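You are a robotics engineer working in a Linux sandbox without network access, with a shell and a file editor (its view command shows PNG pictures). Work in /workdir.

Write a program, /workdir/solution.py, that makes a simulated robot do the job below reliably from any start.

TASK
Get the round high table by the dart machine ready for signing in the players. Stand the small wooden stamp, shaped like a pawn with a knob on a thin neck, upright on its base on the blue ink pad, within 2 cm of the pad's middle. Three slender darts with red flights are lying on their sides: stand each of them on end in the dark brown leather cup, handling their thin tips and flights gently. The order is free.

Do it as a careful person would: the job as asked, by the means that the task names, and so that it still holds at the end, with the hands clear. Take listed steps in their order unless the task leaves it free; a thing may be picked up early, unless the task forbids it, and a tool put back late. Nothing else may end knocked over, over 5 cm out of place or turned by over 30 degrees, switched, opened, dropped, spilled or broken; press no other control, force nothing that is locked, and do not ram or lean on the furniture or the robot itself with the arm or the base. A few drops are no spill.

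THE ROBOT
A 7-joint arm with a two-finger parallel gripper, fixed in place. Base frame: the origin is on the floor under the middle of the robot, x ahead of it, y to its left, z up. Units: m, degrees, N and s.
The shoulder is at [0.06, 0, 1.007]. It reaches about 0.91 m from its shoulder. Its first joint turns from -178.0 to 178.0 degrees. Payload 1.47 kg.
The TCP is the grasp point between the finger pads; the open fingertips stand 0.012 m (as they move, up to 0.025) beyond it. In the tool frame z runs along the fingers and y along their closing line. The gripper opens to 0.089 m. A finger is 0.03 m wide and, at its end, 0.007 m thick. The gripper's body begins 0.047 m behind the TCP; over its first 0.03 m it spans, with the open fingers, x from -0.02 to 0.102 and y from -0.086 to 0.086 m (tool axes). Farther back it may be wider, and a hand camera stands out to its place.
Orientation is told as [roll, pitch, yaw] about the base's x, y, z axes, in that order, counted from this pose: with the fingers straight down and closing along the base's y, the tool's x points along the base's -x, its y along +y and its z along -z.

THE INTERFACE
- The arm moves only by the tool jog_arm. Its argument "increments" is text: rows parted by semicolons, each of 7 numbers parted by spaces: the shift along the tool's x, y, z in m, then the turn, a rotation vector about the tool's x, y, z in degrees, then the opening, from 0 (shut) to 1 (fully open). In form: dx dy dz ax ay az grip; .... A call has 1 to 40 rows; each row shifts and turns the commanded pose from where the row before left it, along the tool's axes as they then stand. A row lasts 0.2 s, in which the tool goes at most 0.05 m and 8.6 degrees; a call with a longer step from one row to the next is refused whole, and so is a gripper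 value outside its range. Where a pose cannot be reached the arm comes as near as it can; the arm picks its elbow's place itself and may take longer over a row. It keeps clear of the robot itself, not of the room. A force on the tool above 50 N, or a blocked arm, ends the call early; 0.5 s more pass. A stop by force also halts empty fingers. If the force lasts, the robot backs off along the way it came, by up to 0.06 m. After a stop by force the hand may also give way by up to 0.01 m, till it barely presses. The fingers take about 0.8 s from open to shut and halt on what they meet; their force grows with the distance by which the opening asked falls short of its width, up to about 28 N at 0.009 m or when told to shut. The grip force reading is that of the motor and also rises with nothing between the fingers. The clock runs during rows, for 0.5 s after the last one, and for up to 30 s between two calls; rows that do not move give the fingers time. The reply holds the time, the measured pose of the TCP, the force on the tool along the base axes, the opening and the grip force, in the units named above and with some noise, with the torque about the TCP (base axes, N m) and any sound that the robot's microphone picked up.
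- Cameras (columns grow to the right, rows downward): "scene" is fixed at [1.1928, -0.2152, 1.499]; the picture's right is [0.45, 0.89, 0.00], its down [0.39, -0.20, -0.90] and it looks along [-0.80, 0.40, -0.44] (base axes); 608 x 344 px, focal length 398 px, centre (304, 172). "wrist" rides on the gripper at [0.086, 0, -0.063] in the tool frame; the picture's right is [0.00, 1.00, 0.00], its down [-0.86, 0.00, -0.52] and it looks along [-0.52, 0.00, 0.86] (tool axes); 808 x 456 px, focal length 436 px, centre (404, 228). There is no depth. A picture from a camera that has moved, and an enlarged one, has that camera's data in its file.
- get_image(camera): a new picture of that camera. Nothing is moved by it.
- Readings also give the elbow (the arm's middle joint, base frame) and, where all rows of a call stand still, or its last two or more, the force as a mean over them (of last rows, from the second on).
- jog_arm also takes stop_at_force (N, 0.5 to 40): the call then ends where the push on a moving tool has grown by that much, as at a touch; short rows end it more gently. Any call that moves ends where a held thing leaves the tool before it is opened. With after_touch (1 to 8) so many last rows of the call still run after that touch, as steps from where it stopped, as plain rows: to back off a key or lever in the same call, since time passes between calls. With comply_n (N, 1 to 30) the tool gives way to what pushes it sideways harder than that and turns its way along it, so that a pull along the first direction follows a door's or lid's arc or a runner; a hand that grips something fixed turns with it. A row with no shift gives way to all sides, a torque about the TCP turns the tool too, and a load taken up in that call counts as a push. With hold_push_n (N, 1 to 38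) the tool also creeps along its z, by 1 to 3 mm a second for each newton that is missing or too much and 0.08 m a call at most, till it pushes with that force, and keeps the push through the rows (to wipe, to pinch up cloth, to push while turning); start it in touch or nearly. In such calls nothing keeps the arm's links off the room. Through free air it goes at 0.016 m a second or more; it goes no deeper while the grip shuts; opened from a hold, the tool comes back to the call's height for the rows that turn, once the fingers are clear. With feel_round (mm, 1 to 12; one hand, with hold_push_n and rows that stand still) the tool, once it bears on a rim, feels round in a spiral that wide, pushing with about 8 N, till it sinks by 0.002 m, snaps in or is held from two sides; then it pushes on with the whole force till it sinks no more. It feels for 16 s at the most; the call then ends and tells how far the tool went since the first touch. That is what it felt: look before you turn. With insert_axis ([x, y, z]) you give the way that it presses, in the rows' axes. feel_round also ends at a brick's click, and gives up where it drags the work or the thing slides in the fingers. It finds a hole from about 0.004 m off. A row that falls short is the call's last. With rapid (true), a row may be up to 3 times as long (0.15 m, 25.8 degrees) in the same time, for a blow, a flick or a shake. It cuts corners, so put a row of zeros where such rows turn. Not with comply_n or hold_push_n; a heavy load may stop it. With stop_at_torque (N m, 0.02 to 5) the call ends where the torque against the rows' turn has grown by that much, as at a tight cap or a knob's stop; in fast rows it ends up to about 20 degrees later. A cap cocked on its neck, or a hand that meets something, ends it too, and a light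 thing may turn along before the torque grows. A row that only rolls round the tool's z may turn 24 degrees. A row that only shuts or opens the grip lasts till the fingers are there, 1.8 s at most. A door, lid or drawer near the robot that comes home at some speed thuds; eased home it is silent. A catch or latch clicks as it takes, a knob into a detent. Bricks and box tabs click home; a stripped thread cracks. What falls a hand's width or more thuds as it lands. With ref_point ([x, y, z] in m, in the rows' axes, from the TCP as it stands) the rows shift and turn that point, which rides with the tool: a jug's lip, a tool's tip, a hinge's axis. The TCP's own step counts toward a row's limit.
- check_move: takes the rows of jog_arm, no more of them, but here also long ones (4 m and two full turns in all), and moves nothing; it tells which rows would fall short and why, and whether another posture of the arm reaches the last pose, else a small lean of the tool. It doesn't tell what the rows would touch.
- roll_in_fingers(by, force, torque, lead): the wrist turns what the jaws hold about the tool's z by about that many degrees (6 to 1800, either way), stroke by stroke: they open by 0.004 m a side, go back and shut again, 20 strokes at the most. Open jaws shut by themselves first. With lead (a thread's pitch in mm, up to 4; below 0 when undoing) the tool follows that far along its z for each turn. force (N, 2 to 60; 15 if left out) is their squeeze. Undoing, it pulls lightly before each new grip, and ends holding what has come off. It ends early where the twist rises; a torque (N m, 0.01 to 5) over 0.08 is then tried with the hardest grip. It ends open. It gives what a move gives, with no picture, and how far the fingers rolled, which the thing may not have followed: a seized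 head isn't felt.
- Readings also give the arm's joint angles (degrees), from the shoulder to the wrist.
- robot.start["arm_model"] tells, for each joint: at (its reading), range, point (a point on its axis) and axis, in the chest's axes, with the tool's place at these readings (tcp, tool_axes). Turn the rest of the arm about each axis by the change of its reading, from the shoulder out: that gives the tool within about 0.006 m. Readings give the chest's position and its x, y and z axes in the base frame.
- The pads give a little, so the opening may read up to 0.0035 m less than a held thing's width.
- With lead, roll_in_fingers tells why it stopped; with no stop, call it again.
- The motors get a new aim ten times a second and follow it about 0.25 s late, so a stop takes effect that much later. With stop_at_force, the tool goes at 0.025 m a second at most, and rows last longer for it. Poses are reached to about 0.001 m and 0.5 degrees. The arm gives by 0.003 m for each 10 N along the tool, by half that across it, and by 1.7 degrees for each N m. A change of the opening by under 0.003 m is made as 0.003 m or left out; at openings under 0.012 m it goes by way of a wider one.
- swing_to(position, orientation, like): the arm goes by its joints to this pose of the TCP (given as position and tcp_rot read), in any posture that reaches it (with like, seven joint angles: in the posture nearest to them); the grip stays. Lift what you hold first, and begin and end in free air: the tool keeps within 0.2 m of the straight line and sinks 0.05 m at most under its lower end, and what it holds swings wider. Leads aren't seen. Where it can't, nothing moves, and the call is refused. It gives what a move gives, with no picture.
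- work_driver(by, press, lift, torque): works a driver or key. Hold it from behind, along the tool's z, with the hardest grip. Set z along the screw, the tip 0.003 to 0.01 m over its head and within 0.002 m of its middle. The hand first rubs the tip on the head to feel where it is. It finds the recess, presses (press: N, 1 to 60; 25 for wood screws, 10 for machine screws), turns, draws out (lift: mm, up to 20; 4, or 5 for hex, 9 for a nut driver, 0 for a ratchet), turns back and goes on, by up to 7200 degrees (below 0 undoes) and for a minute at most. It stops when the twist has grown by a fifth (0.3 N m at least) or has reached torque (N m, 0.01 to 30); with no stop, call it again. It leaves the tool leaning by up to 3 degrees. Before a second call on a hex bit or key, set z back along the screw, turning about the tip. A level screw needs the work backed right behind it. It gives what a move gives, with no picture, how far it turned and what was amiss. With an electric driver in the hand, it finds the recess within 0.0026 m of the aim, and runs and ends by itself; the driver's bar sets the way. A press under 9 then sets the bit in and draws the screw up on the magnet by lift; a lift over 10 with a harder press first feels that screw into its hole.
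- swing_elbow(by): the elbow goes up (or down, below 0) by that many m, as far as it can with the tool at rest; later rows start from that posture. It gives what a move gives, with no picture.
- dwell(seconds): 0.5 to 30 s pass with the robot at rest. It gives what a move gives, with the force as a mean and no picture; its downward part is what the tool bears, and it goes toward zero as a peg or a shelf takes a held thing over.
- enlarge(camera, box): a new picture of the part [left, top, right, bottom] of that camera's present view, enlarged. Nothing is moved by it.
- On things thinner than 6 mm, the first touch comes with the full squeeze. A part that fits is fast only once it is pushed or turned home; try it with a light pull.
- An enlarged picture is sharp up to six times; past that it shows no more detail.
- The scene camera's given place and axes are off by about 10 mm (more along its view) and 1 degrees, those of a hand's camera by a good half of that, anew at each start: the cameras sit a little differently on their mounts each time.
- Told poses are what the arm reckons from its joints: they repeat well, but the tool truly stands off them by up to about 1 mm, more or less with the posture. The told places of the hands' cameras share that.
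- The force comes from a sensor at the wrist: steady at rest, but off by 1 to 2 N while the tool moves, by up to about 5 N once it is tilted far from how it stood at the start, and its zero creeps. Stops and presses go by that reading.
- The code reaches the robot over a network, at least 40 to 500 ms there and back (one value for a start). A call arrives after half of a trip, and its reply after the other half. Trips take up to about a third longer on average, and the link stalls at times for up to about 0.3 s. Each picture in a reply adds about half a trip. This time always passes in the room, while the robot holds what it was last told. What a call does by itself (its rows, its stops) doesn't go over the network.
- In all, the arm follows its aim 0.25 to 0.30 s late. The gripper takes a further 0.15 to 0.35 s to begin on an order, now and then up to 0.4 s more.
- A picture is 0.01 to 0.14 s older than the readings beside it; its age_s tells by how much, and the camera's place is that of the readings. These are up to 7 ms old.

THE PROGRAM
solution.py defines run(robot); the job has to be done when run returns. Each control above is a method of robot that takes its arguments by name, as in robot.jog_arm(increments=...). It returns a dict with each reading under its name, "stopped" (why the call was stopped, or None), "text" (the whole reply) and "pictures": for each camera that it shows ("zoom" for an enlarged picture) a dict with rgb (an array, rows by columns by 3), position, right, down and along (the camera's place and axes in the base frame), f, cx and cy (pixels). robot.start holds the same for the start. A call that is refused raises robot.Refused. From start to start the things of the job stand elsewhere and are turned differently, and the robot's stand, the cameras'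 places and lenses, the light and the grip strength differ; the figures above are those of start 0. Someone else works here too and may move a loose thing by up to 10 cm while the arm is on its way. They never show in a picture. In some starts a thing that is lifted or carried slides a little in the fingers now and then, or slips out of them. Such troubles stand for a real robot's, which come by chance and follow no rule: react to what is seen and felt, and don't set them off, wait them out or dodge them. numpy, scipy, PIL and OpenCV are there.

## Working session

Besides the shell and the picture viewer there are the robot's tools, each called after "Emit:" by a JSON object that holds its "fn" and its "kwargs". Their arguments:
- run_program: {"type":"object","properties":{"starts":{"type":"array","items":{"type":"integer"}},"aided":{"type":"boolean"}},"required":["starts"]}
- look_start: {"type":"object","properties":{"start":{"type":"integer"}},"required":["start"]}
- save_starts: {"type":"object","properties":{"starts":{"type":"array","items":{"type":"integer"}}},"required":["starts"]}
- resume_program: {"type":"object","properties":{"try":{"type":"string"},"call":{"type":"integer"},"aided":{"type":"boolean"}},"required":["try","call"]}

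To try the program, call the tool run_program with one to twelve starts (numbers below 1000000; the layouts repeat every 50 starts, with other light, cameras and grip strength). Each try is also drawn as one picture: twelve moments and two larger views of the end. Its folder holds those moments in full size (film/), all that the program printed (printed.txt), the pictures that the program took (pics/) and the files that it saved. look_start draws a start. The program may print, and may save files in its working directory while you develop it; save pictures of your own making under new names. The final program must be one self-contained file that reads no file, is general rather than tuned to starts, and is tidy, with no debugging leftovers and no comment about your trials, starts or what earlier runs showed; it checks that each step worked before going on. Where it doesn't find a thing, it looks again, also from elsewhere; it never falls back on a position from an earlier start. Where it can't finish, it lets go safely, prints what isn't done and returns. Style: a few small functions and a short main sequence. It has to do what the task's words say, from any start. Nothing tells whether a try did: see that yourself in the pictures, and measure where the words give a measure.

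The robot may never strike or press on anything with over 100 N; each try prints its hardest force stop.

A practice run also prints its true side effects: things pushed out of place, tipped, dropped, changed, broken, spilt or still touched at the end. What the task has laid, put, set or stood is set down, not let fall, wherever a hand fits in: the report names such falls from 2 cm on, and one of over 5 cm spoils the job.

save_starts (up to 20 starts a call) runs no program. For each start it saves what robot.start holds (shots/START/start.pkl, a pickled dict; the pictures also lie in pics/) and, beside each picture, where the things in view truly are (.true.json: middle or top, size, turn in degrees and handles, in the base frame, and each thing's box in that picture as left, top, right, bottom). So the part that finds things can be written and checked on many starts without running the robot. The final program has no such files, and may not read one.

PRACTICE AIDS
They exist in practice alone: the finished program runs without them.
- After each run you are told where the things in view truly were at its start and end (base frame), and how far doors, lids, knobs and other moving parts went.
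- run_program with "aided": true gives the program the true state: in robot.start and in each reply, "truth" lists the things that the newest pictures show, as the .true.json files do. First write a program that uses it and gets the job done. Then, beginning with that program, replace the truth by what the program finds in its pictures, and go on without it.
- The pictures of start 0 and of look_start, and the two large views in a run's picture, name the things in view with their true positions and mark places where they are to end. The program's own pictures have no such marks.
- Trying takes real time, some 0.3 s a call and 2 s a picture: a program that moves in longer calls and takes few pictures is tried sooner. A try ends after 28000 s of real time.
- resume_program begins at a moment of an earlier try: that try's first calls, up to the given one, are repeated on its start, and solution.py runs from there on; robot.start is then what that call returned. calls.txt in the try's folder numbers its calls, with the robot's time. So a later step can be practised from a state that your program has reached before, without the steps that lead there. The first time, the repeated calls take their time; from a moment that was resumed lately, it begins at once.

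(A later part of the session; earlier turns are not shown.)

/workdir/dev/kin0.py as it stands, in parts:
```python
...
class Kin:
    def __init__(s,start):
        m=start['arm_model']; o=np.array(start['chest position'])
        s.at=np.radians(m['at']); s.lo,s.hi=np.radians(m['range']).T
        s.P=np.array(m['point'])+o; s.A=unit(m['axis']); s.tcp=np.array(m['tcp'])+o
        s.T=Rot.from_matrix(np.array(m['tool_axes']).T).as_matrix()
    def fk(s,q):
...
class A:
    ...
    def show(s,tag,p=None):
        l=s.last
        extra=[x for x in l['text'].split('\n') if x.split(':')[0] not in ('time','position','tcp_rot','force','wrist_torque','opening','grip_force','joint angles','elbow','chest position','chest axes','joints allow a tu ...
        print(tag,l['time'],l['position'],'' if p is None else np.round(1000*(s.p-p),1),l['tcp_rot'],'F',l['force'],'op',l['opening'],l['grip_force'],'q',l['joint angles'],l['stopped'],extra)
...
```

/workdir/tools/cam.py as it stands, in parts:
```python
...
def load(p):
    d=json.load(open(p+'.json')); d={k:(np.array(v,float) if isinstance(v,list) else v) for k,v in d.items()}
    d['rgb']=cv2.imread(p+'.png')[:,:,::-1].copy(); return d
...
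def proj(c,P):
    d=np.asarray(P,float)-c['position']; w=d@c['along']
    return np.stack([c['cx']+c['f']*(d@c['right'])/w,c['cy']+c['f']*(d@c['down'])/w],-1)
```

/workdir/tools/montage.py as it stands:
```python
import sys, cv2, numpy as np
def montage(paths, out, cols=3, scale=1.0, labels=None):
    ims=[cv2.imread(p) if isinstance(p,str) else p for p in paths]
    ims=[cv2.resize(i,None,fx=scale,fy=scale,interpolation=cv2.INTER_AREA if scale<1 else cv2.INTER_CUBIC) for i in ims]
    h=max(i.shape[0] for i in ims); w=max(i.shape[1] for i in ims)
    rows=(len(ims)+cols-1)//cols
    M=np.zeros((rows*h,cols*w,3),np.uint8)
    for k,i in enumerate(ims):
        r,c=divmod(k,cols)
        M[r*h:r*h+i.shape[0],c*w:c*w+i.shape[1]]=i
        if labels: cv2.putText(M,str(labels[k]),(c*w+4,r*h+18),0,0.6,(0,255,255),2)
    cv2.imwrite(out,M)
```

View /workdir/view/m.png

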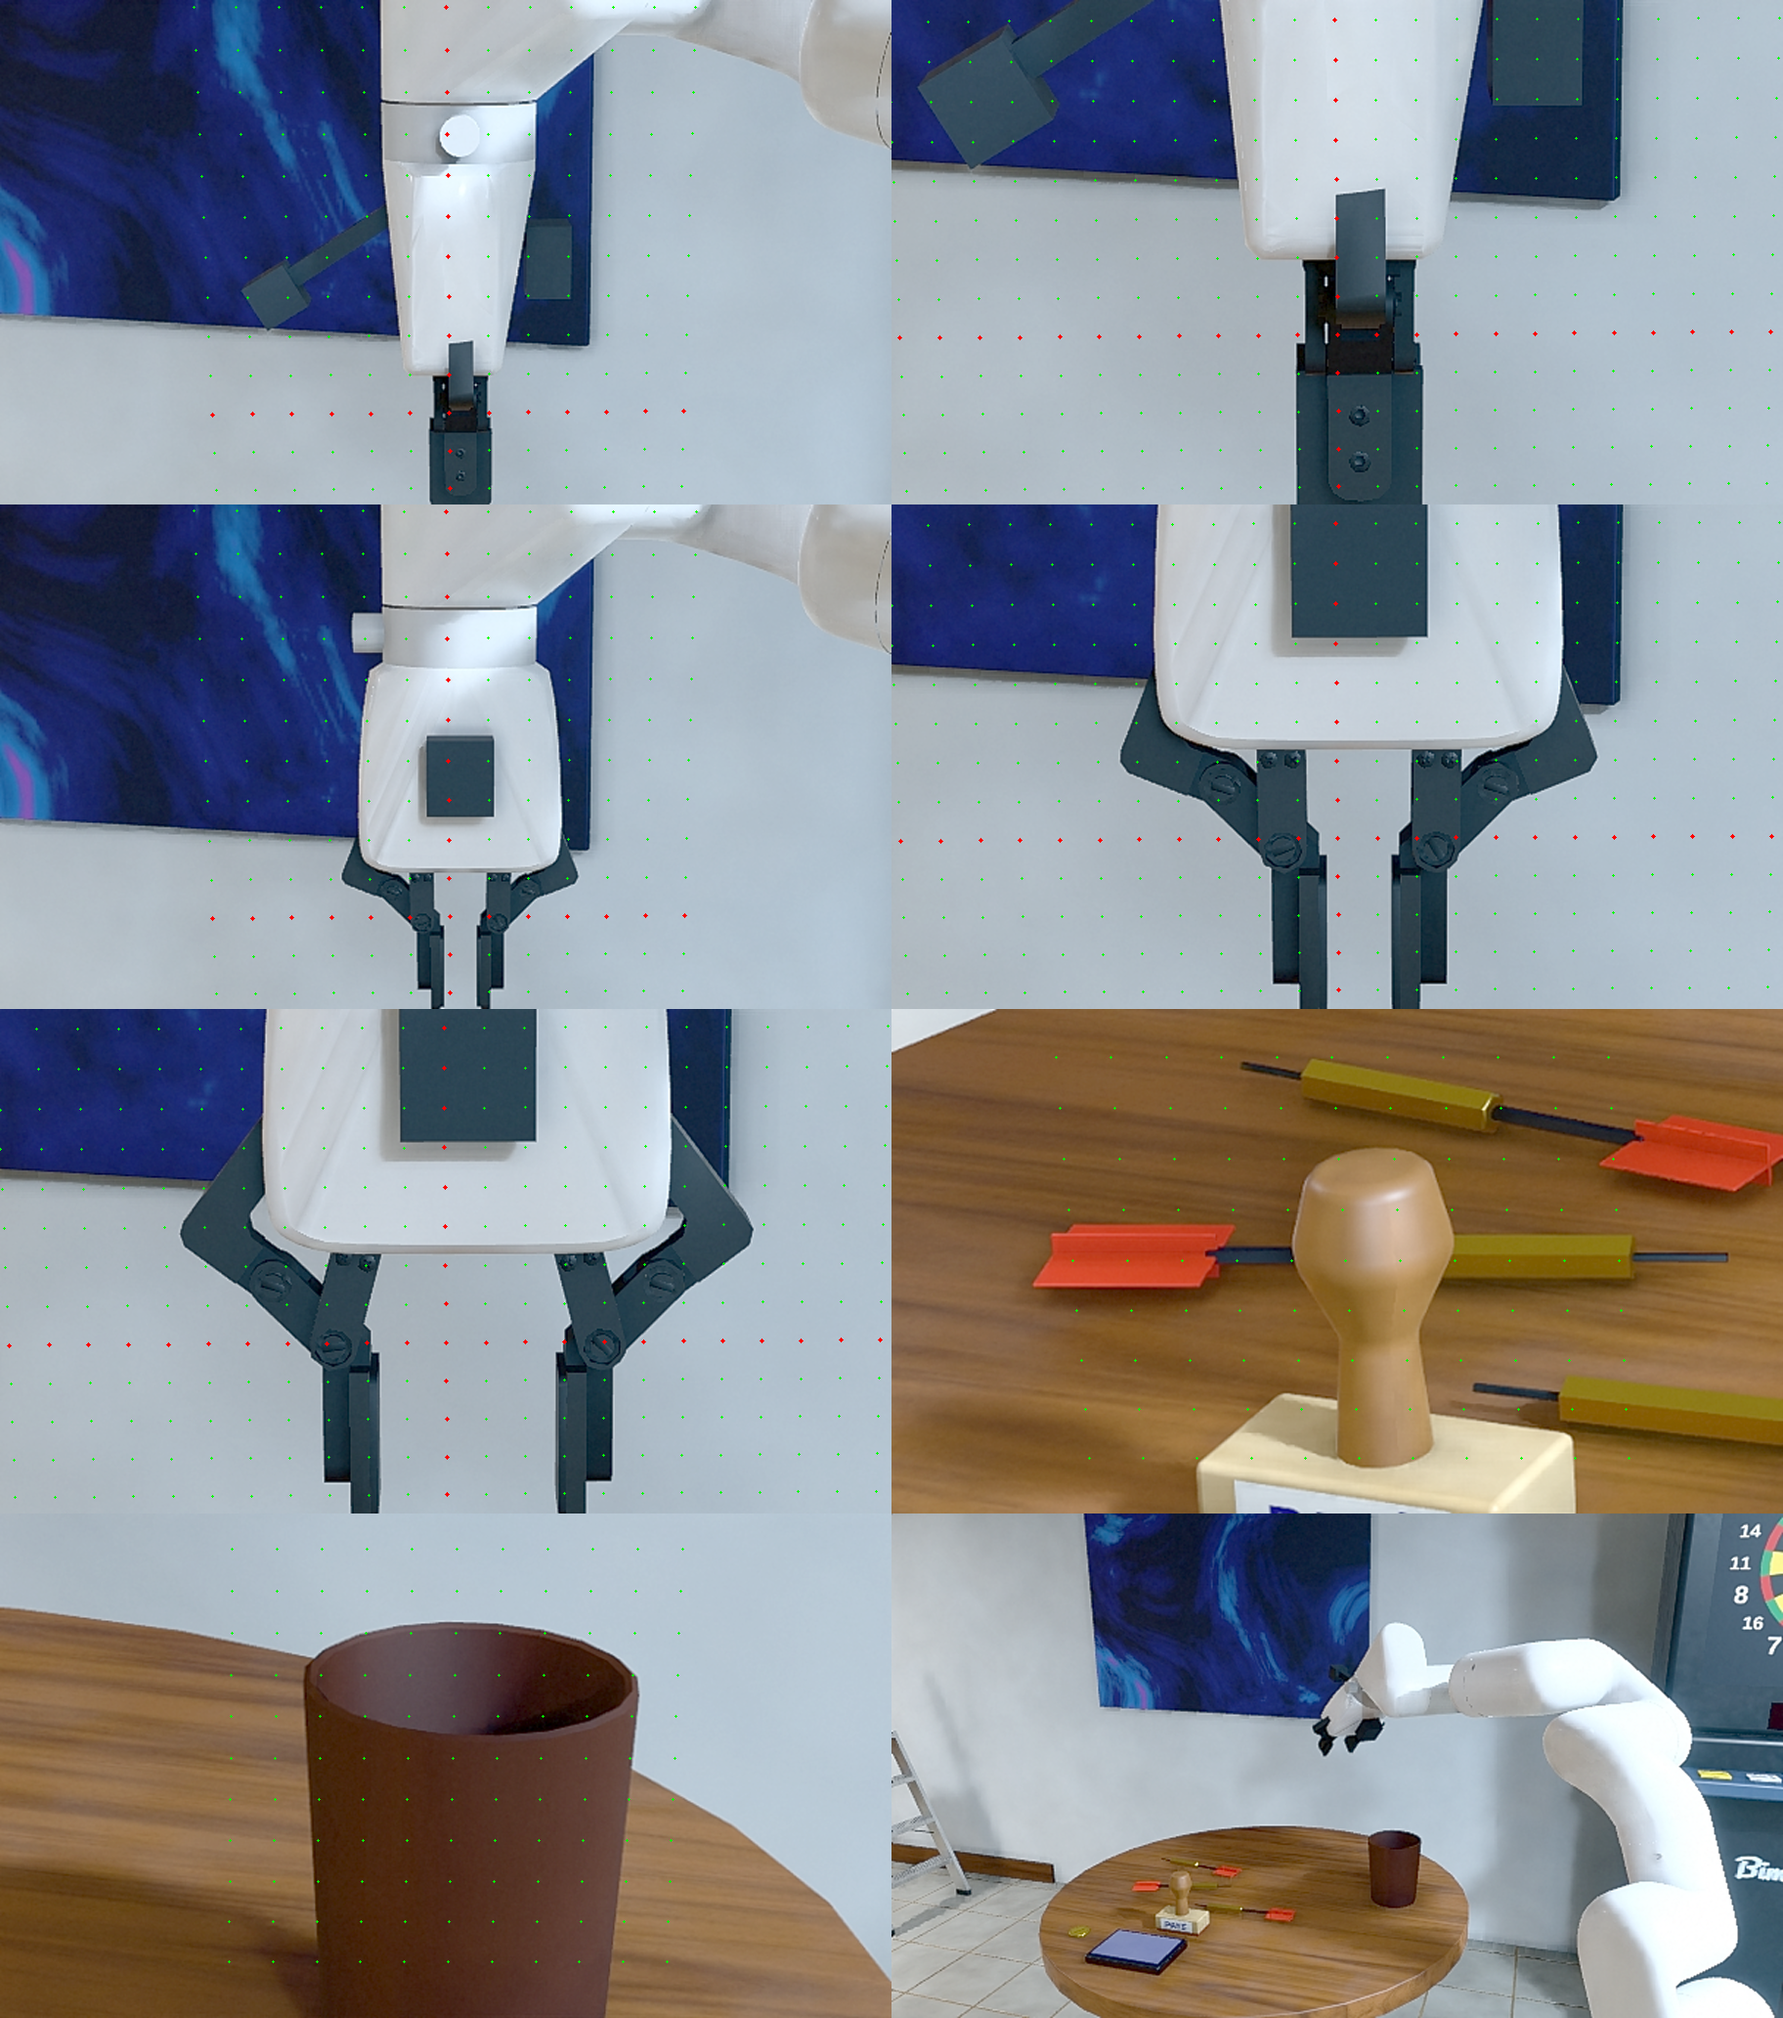

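```bash
cd /workdir; cat > dev/p1_arm.py <<'E'
"""Stands the stamp on the ink pad and the three darts, tips down, in the leather cup."""
from dataclasses import dataclass, field
from itertools import product

import cv2
import numpy as np
from scipy import ndimage
from scipy.optimize import least_squares, minimize
from scipy.spatial.transform import Rotation

UP = np.array([0.0, 0.0, 1.0])
FINGERS_DOWN = np.diag([-1.0, 1.0, -1.0])

# The hand, in the tool frame (m).
FULL_OPENING = 0.089
FINGER_HALF, FINGER_THICK, FINGER_END = 0.016, 0.007, 0.0245
CAMERA_AT = np.array([0.086, 0.0, -0.063])
CAMERA_SLANT = 31.1

# The things (m). Places on a dart are counted from the barrel's front end, where the tip begins.
TABLE_RADIUS = 0.30
TIP, BARREL_END, SHAFT_END, DART_END = -0.022, 0.050, 0.088, 0.123
DART_AXIS, FLIGHT_HALF = 0.005, 0.015
CUP_HEIGHT, CUP_FLOOR, CUP_RADIUS, CUP_INSIDE = 0.090, 0.004, 0.0375, 0.034
PAD_SIZE, PAD_HEIGHT = (0.100, 0.070), 0.013
STAMP_BASE, STAMP_BASE_HEIGHT, KNOB_HEIGHT, STAMP_HEIGHT = (0.062, 0.032), 0.022, 0.062, 0.078


class Trouble(Exception):
    """A step did not work out."""


# ---------------------------------------------------------------- geometry

def unit(v):
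    return v / np.linalg.norm(v, axis=-1, keepdims=True)


def heading(degrees):
    angle = np.radians(degrees)
    return np.stack([np.cos(angle), np.sin(angle), 0 * angle], -1)


def bearing(v):
    return np.degrees(np.arctan2(v[..., 1], v[..., 0]))


def wrapped(degrees, period=360.0):
    return (degrees + period / 2) % period - period / 2


def turn(axis, degrees):
    return Rotation.from_rotvec(np.radians(np.asarray(degrees, float))[..., None] * axis).as_matrix()


def slanted(azimuth, slant):
    """Tool axes with the fingers `slant` degrees off straight down, toward `azimuth`.

    The closing line is level. The camera is above the fingers for a positive slant, under them for a negative one.
    """
    return turn(UP, azimuth) @ turn(np.array([0.0, -1.0, 0.0]), slant) @ np.diag([1.0, -1.0, -1.0])


def level_distance(a, b):
    return np.linalg.norm((np.asarray(a) - b)[..., :2], axis=-1)


def box_points(low, high, spacing=0.02):
    counts = np.ceil((np.subtract(high, low)) / spacing).astype(int) + 1
    return np.array(list(product(*map(np.linspace, low, high, counts))))


def finger_points(opening):
    inner = opening / 2
    one = np.vstack([box_points((-FINGER_HALF, inner, -0.022), (FINGER_HALF, inner + FINGER_THICK, FINGER_END), 0.008),
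                     box_points((-0.008, inner + 0.014, -0.022), (0.008, inner + 0.014, 0.012), 0.008)])
    return np.vstack([one, one * [1, -1, 1]])


def body_points(opening):
    knuckle = opening / 2 + 0.052
    return np.vstack([box_points((-0.008, -knuckle, -0.065), (0.008, knuckle, -0.037)),
                      box_points((-0.026, -0.051, -0.085), (0.026, 0.051, -0.047)),
                      box_points((-0.056, -0.018, -0.125), (-0.056, 0.018, -0.085)),
                      box_points((-0.038, -0.051, -0.175), (0.038, 0.051, -0.100), 0.026),
                      box_points((0.076, -0.014, -0.105), (0.110, 0.014, -0.069))])


def gap_to(posts, points, radii=0.0):
    """Least distance of each set of points (or balls) from upright cylinders, given as rows of x, y, radius, top."""
    least = np.full(points.shape[:-2], np.inf)
    for x, y, radius, top in posts:
        aside = np.hypot(points[..., 0] - x, points[..., 1] - y) - radius
        above = points[..., 2] - top
        gap = np.hypot(aside.clip(0), above.clip(0)) + np.maximum(aside, above).clip(None, 0)
        least = np.minimum(least, (gap - radii).min(-1))
    return least


# ---------------------------------------------------------------- the arm

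class Kinematics:
    """The arm's model. Every method works on many postures (radians) at once."""

    LINK_RADII = np.repeat([0.065, 0.060, 0.055, 0.050, 0.043], [4, 2, 6, 2, 4])

    def __init__(self, start):
        model, chest = start["arm_model"], np.array(start["chest position"])
        self.rest = np.radians(model["at"])
        self.points, self.axes = np.array(model["point"]) + chest, unit(np.array(model["axis"]))
        self.tcp = np.array(model["tcp"]) + chest
        self.tool = Rotation.from_matrix(np.array(model["tool_axes"]).T).as_matrix()
        self.shoulder = self.points[0]
        self.low, self.high = np.radians(np.array(model["range"]) + [8, -8]).T
        self.low[[3, 5]] = np.radians([33, 12])  # keeps the elbow and the wrist from going straight

    def forward(self, q):
        rot, shift, points, axes = np.tile(np.eye(3), (len(q), 1, 1)), np.zeros((len(q), 3)), [], []
        for point, axis, angle in zip(self.points, self.axes, (q - self.rest).T):
            points.append(rot @ point + shift)
            axes.append(rot @ axis)
            rot = rot @ Rotation.from_rotvec(np.outer(angle, axis)).as_matrix()
            shift = points[-1] - rot @ point
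        return rot @ self.tcp + shift, rot @ self.tool, np.stack(points, 1), np.stack(axes, 1)

    def refine(self, q, position, rot, rounds=25, elbow_up=0.0):
        """Postures near q for these poses, and whether each pose is reached."""
        for left in range(rounds, 0, -1):
            tcp, tool, points, axes = self.forward(q)
            miss = np.hstack([position - tcp, 0.3 * Rotation.from_matrix(rot @ tool.transpose(0, 2, 1)).as_rotvec()])
            effect = np.concatenate([np.cross(axes, tcp[:, None] - points), 0.3 * axes], 2)
            wish = -q * np.eye(7)[2] * elbow_up * (left > 10)
            stiff = effect.transpose(0, 2, 1) @ effect + 3e-4 * np.eye(6)
            step = wish + (effect @ np.linalg.solve(stiff, (miss - (wish[:, None] @ effect)[:, 0])[..., None]))[..., 0]
            q = q + step / np.maximum(1, np.abs(step).max(1, keepdims=True) / 0.4)
            q[:, :6] = q[:, :6].clip(self.low[:6], self.high[:6])
        return q, np.linalg.norm(miss, axis=1) < 5e-4

    def solve(self, position, rot):
        """Elbow-up postures for these poses, and whether each pose is reached."""
        q = np.tile(np.radians([0.0, 10, 0, 75, 0, 80, 0]), (len(position), 1))
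        q[:, 0] = np.radians(bearing(position - self.shoulder))
        camera_side = np.einsum("ni,nij->nj", rot[:, :, 0], self.forward(q)[1])
        q[:, 6] = np.radians(bearing(camera_side))
        q, reached = self.refine(q, position, rot, 45, 0.3)
        q[:, 6] = wrapped(q[:, 6], 2 * np.pi)
        return q, reached

    def links(self, q):
        """Centres of the balls that cover the upper arm, elbow, forearm, wrist and flange."""
        tcp, tool, points, axes = self.forward(q)
        spots = ([points[:, 1] + s * axes[:, 2] for s in (0.10, 0.16, 0.22, 0.27)]
                 + [points[:, 3] + s * axes[:, 3] for s in (-0.04, 0.04)]
                 + [points[:, 4] - s * axes[:, 4] for s in np.linspace(0.05, 0.30, 6)]
                 + [points[:, 5] + s * axes[:, 5] for s in (-0.035, 0.035)]
                 + [tcp - s * tool[:, :, 2] for s in (0.18, 0.22, 0.26)]
                 + [(points[:, 5] + tcp - 0.18 * tool[:, :, 2]) / 2])
        return np.stack(spots, 1)

    def room(self, q, opening, posts, load=None):
        """Spare room of each posture. The first post is the table, which the fingers and a load may touch."""
        tcp, tool = self.forward(q)[:2]
        small = finger_points(opening) if load is None else np.vstack([finger_points(opening), load])
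        small, body = (tcp[:, None] + part @ tool.transpose(0, 2, 1) for part in (small, body_points(opening)))
        return np.min([gap_to(posts[1:], small), gap_to(posts, body) - 0.007,
                       gap_to(posts, self.links(q), self.LINK_RADII) - 0.012], axis=0)

    def rate(self, stages, posts, load=None):
        """For many ways through the same stages (positions, axes, opening): the last postures and the spare room."""
        q, spare = None, np.inf
        for position, rot, opening in stages:
            q, reached = self.solve(position, rot) if q is None else self.refine(q, position, rot)
            reached &= (self.low[6] < q[:, 6]) & (q[:, 6] < self.high[6])
            room = np.full(len(q), -np.inf)
            if reached.any():
                room[reached] = self.room(q[reached], opening, posts, load)
            spare = np.minimum(spare, room)
        return q, spare


class Arm:
    """Moves the robot and keeps its latest readings."""

    def __init__(self, robot):
        self.robot, self.reading = robot, robot.start
        self.model = Kinematics(robot.start)
        self.aim = self.position, self.rot
        self.opening = FULL_OPENING
        self.load = None  # points of the held thing, in the tool frame

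    @property
    def position(self):
        return np.array(self.reading["position"], float)

    @property
    def rot(self):
        return Rotation.from_euler("xyz", self.reading["tcp_rot"], degrees=True).as_matrix() @ FINGERS_DOWN

    @property
    def posture(self):
        return np.radians(self.reading["joint angles"])

    def note(self, reading, position, rot):
        """Takes in a move's reply and tells whether the tool got to its aim."""
        self.reading = reading
        arrived = not reading["stopped"] and np.linalg.norm(self.position - position) < 0.004
        self.aim = (position, rot) if arrived else (self.position, self.rot)
        if self.load is not None and reading["opening"] < 0.0015:
            self.load = None
            raise Trouble("the held thing left the fingers")
        return arrived

    def glide(self, position, rot=None, opening=None, step=0.025, **guard):
        """A straight move; tells whether it got to its end."""
        here, axes = self.aim
        rot = axes if rot is None else rot
        self.opening = self.opening if opening is None else opening
        spin = Rotation.from_matrix(axes.T @ rot).as_rotvec(degrees=True)
        count = int(np.clip(np.ceil(max(np.linalg.norm(position - here) / step, np.linalg.norm(spin) / 5)), 1, 40))
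        rows = [[*(position - here) / count @ axes @ turn(spin, k / count), *spin / count, self.opening / FULL_OPENING]
                for k in range(count)]
        text = "; ".join(" ".join(f"{value:.6f}" for value in row) for row in rows)
        return self.note(self.robot.jog_arm(increments=text, **guard), position, rot)

    def move(self, position, rot=None, opening=None, step=0.025):
        if not self.glide(position, rot, opening, step) and np.linalg.norm(self.position - position) > 0.008:
            raise Trouble("a move fell short")

    def feel(self, position, rot=None, force=2.0):
        """A slow move that ends at a touch; tells whether there was one."""
        self.glide(position, rot, step=0.002, stop_at_force=force)
        return bool(self.reading["stopped"])

    def jaws(self, opening):
        self.glide(*self.aim, opening)
        return self.reading["opening"]

    def let_go(self, opening):
        self.load = None
        self.jaws(opening)

    def route(self, goal, posts):
        """Postures that take the tool to a goal posture along a line, arched as little as clears everything."""
        start = self.posture
        ends = self.model.forward(np.array([start, goal]))[0]
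        spare = min(0.015, self.model.room(np.array([start, goal]), self.opening, posts, self.load).min() - 0.003)
        for arch in (0.0, 0.03, 0.06, 0.10, 0.15, 0.22):
            count = max(int(np.abs(goal - start).max() / 0.9) + 1, 3 if arch else 1)
            share = np.linspace(0, 1, count + 1)[:, None]
            way = start + share * (goal - start)
            line = ends[0] + share * (ends[1] - ends[0]) + arch * (share * (1 - share) > 0) * UP
            way = self.model.refine(way, line, self.model.forward(way)[1])[0]
            way[0], way[-1], way[:, 6] = start, goal, way[:, 6].clip(-3.0, 3.0)
            fine = np.vstack([np.linspace(a, b, 12) for a, b in zip(way, way[1:])])
            lowest = self.model.forward(fine)[0][:, 2].min()
            if self.model.room(fine, self.opening, posts, self.load).min() > spare and lowest > ends[:, 2].min() - 0.015:
                return way[1:]
        raise Trouble("no clear way for the arm")

    def travel(self, goal, posts):
        way = self.route(goal, posts)
        for q, position, rot in zip(way, *self.model.forward(way)[:2]):
            angles = Rotation.from_matrix(rot @ FINGERS_DOWN).as_euler("xyz", degrees=True)
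            try:
                reading = self.robot.swing_to(position=position.tolist(), orientation=angles.tolist(),
                                              like=np.degrees(q).tolist())
            except self.robot.Refused as refusal:
                raise Trouble(f"a swing was refused: {refusal}")
            if not self.note(reading, position, rot) and reading["stopped"]:
                raise Trouble(f"a swing was stopped: {reading['stopped']}")
E
cat > /tmp/t.py <<'E'
import sys,pickle; sys.path.insert(0,'tools'); sys.path.insert(0,'dev')
from p1_arm import *; from cam import *; from montage import *
log=pickle.load(open('runs/005_start4/log.pkl','rb'))
k=Kinematics(pickle.load(open('shots/4/start.pkl','rb')))
p,r,q,o,c=log[-1]
ims=[]
def draw(c,q,o,k,off):
    im=cv2.resize(c['rgb'][:,:,::-1].copy(),None,fx=1.5,fy=1.5)
    q=np.radians([q]); L=k.links(q)[0]+off; t,T=k.forward(q)[:2]
    for P,rad in zip(L,k.LINK_RADII):
        w=(P-c['position'])@c['along']; cv2.circle(im,tuple((proj(c,P)*1.5).astype(int).tolist()),int(1.5*c['f']*rad/w),(0,0,255),1)
    for P in t[0]+off+np.vstack([body_points(o),finger_points(o)])@T[0].T: cv2.circle(im,tuple((proj(c,P)*1.5).astype(int).tolist()),1,(0,255,0),-1)
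    return im
ims.append(draw(c,q,o,k,np.array([0,0,-.027])))
for i in (2,9,11):
    s=pickle.load(open(f'shots/{i}/start.pkl','rb')); ims.append(draw(s['pictures']['scene'],s['joint angles'],0.089,Kinematics(s),0))
montage(ims,'view/m.png',2,1)
E
python3 /tmp/t.py
```

```text
(no output)
```

View /workdir/view/m.png

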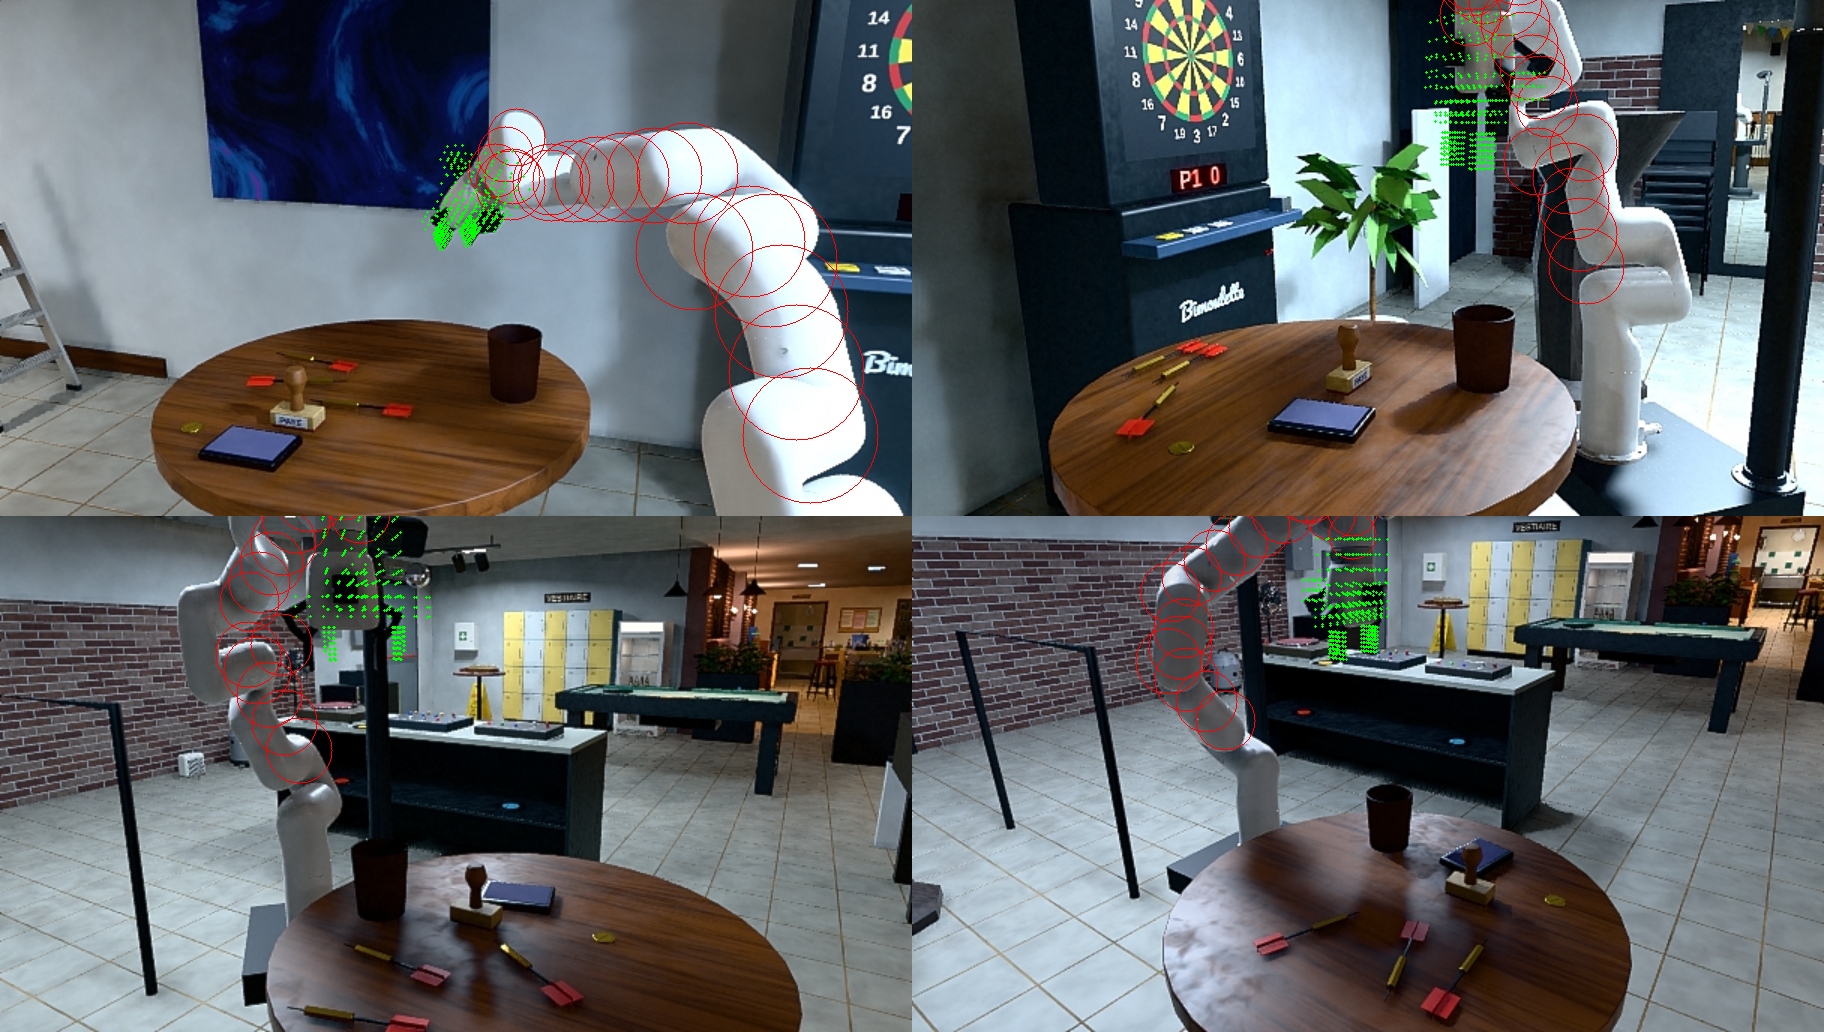

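```bash
cd /workdir; python3 - <<'E'
import re
s=open('dev/p1_arm.py').read()
s=s.replace("np.repeat([0.065, 0.060, 0.055, 0.050, 0.043], [4, 2, 6, 2, 4])","np.repeat([0.058, 0.053, 0.050, 0.043], [9, 6, 3, 5])")
s=s.replace("""                 + [points[:, 3] + s * axes[:, 3] for s in (-0.04, 0.04)]
""","""                 + [points[:, 1] + 0.07 * axes[:, 2] + 0.075 * axes[:, 1]]
                 + [points[:, 3] + s * axes[:, 3] for s in (-0.08, -0.03, 0.02)]
                 + [points[:, 4] - 0.26 * axes[:, 4] - 0.075 * axes[:, 3]]
""")
s=s.replace("for s in (-0.035, 0.035)]","for s in (-0.05, 0.0, 0.05)]").replace("for s in (0.18, 0.22, 0.26)]","for s in (0.18, 0.21, 0.24, 0.275)]")
open('dev/p1_arm.py','w').write(s)
E
cat > dev/p2_see.py <<'E'


# ---------------------------------------------------------------- pictures

@dataclass
class View:
    """A picture with its camera: the columns of `axes` are right, down and along. Hidden pixels are nan."""
    colours: np.ndarray
    position: np.ndarray
    axes: np.ndarray
    focal: float
    middle: np.ndarray

    @classmethod
    def of(cls, picture):
        axes = Rotation.from_matrix(np.column_stack([picture[k] for k in ("right", "down", "along")])).as_matrix()
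        return cls(np.array(picture["rgb"], np.float32), np.array(picture["position"], float), axes,
                   picture["f"], np.array([picture["cx"], picture["cy"]]) - 0.5)

    def remounted(self, mount):
        """The view as it truly is, if the camera is shifted by mount[:3] and turned by mount[3:6] on its mount."""
        axes = self.axes @ Rotation.from_rotvec(mount[3:6]).as_matrix()
        return View(self.colours, self.position + self.axes @ mount[:3], axes, self.focal, self.middle)

    def pixels(self, points):
        local = (points - self.position) @ self.axes
        return self.middle + self.focal * local[..., :2] / local[..., 2:].clip(1e-4)

    def on_level(self, pixels, height):
        rays = np.insert((pixels - self.middle) / self.focal, 2, 1, -1) @ self.axes.T
        return self.position + rays * (height - self.position[2]) / rays[..., 2:]

    def sample(self, points):
        """Colours at a two-dimensional array of points."""
        where = self.pixels(points).clip(-9, 9999).astype(np.float32)
        return cv2.remap(self.colours, where, None, cv2.INTER_LINEAR, borderValue=(np.nan,) * 3)


def level_grid(middle, half, pitch):
    steps = np.arange(-round(half / pitch), round(half / pitch) + 1) * pitch
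    return middle + np.stack([*np.meshgrid(steps, steps), np.zeros((len(steps),) * 2)], -1)


def correlate(image, kernel):
    return cv2.filter2D(np.nan_to_num(image).astype(np.float32), -1, kernel.astype(np.float32),
                        borderType=cv2.BORDER_CONSTANT)


def find_table(views, height):
    """Middle of the disc of wood within the arm's reach."""
    grid = level_grid(np.array([0.0, 0.0, height]), 1.2, 0.008)
    radius = np.linalg.norm(level_grid(np.zeros(3), TABLE_RADIUS + 0.06, 0.008), axis=-1)
    disc = (radius < TABLE_RADIUS) - 1.0 * ((radius > TABLE_RADIUS) & (radius < TABLE_RADIUS + 0.06))
    score = 0
    for view in views:
        red, green, blue = np.moveaxis(view.sample(grid) + 6, -1, 0)
        score = score + correlate(np.clip((np.log(red / np.maximum(green, blue)) - 0.15) / 0.12, -1, 1), disc)
    score[level_distance(grid, 0) > 0.95] = 0
    return grid[np.unravel_index(score.argmax(), score.shape)]
E
cat > /tmp/t.py <<'E'
import sys,pickle,json; sys.path.insert(0,'tools')
from montage import *
exec(open('dev/p1_arm.py').read()+open('dev/p2_see.py').read())
ims=[]
for i in range(40):
    s=pickle.load(open(f'shots/{i}/start.pkl','rb'))
    v=[View.of(s['pictures'][k]) for k in ('scene','wrist')]
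    c=find_table(v,0.987); c1=find_table(v[:1],0.987); c2=find_table(v[1:],0.987)
    T=json.load(open(f'shots/{i}/pics/000_scene.true.json'))['things']
    print(i,c[:2].round(2),'r%.2f'%np.hypot(c[0]-.06,c[1]),(100*(c1-c)[:2]).round(),(100*(c2-c)[:2]).round(),'%.2f'%max(level_distance(t['centre'],c) for t in T),end=' | ')
    im=s['pictures']['wrist']['rgb'][:,:,::-1].copy()
    cv2.polylines(im,[v[1].pixels(c2+TABLE_RADIUS*heading(np.arange(0,360,3.))).clip(-3000,3000).astype(np.int32)],True,(0,255,0),2)
    ims.append(im)
montage(ims,'view/m.png',6,0.37,list(range(40)))
E
python3 /tmp/t.py
```

```text
0 [0.62 0.21] r0.60 [1. 1.] [-1. -1.] 0.23 | 1 [ 0.26 -0.63] r0.66 [-146.  -57.] [0. 0.] 0.25 | 2 [0.59 0.16] r0.56 [-2. -7.] [0. 0.] 0.25 | 3 [ 0.52 -0.2 ] r0.50 [-1.  0.] [2. 1.] 0.26 | 4 [0.56 0.24] r0.55 [-2.  1.] [4. 0.] 0.21 | 5 [0.38 0.36] r0.48 [ 2. -1.] [0. 0.] 0.26 | 6 [0.56 0.21] r0.54 [0. 0.] [ 0. -1.] 0.24 | 7 [0.59 0.25] r0.59 [ 1. -1.] [0. 1.] 0.26 | 8 [ 0.6  -0.29] r0.61 [3. 0.] [-2.  0.] 0.24 | 9 [0.59 0.23] r0.58 [ 8. -5.] [-1.  0.] 0.23 | 10 [0.66 0.24] r0.65 [1. 1.] [-1. -1.] 0.24 | 11 [ 0.6  -0.24] r0.59 [ 3. -4.] [-2. -1.] 0.17 | 12 [0.59 0.24] r0.58 [  1. -17.] [-1.  1.] 0.23 | 13 [0.28 0.64] r0.68 [-2.  0.] [2. 0.] 0.28 | 14 [0.34 0.4 ] r0.49 [0. 0.] [-1.  0.] 0.22 | 15 [0.61 0.21] r0.59 [1. 0.] [-3.  3.] 0.25 | 16 [0.66 0.22] r0.64 [2. 3.] [-2.  2.] 0.19 | 17 [0.64 0.1 ] r0.59 [ 1. -2.] [0. 1.] 0.24 | 18 [0.62 0.22] r0.60 [0. 0.] [ 0. -2.] 0.20 | 19 [0.3  0.46] r0.52 [36. 14.] [0. 0.] 0.25 | 20 [0.55 0.21] r0.53 [-1.  3.] [-1. -1.] 0.23 | 21 [0.62 0.19] r0.59 [-1.  1.] [2. 2.] 0.24 | 22 [0.58 0.24] r0.57 [6. 1.] [ 0. -1.] 0.21 | 23 [0.62 0.27] r0.62 [0. 0.] [2. 0.] 0.22 | 24 [0.62 0.21] r0.60 [ 1. -1.] [ 0. -1.] 0.23 | 25 [0.55 0.21] r0.53 [-1.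  4.] [ 0. -1.] 0.21 | 26 [0.61 0.2 ] r0.58 [1. 0.] [0. 1.] 0.20 | 27 [0.55 0.29] r0.57 [1. 2.] [-1.  0.] 0.25 | 28 [0.6 0.3] r0.62 [1. 1.] [-3.  1.] 0.26 | 29 [0.55 0.28] r0.57 [  9. -86.] [-1.  0.] 0.17 | 30 [0.56 0.21] r0.54 [-1. -1.] [1. 1.] 0.24 | 31 [ 0.58 -0.26] r0.58 [0. 0.] [-5. -2.] 0.23 | 32 [0.67 0.11] r0.62 [1. 0.] [0. 1.] 0.23 | 33 [0.58 0.26] r0.58 [-1.  0.] [ 2. -2.] 0.26 | 34 [0.66 0.22] r0.63 [ 1. -1.] [-2.  6.] 0.24 | 35 [0.57 0.29] r0.58 [2. 1.] [-2.  0.] 0.20 | 36 [0.56 0.28] r0.57 [1. 0.] [-1.  0.] 0.23 | 37 [0.68 0.17] r0.64 [2. 1.] [-3.  6.] 0.23 | 38 [ 0.58 -0.33] r0.62 [-1. -3.] [1. 2.] 0.20 | 39 [0.61 0.3 ] r0.63 [1. 0.] [-2.  0.] 0.24 | 
```

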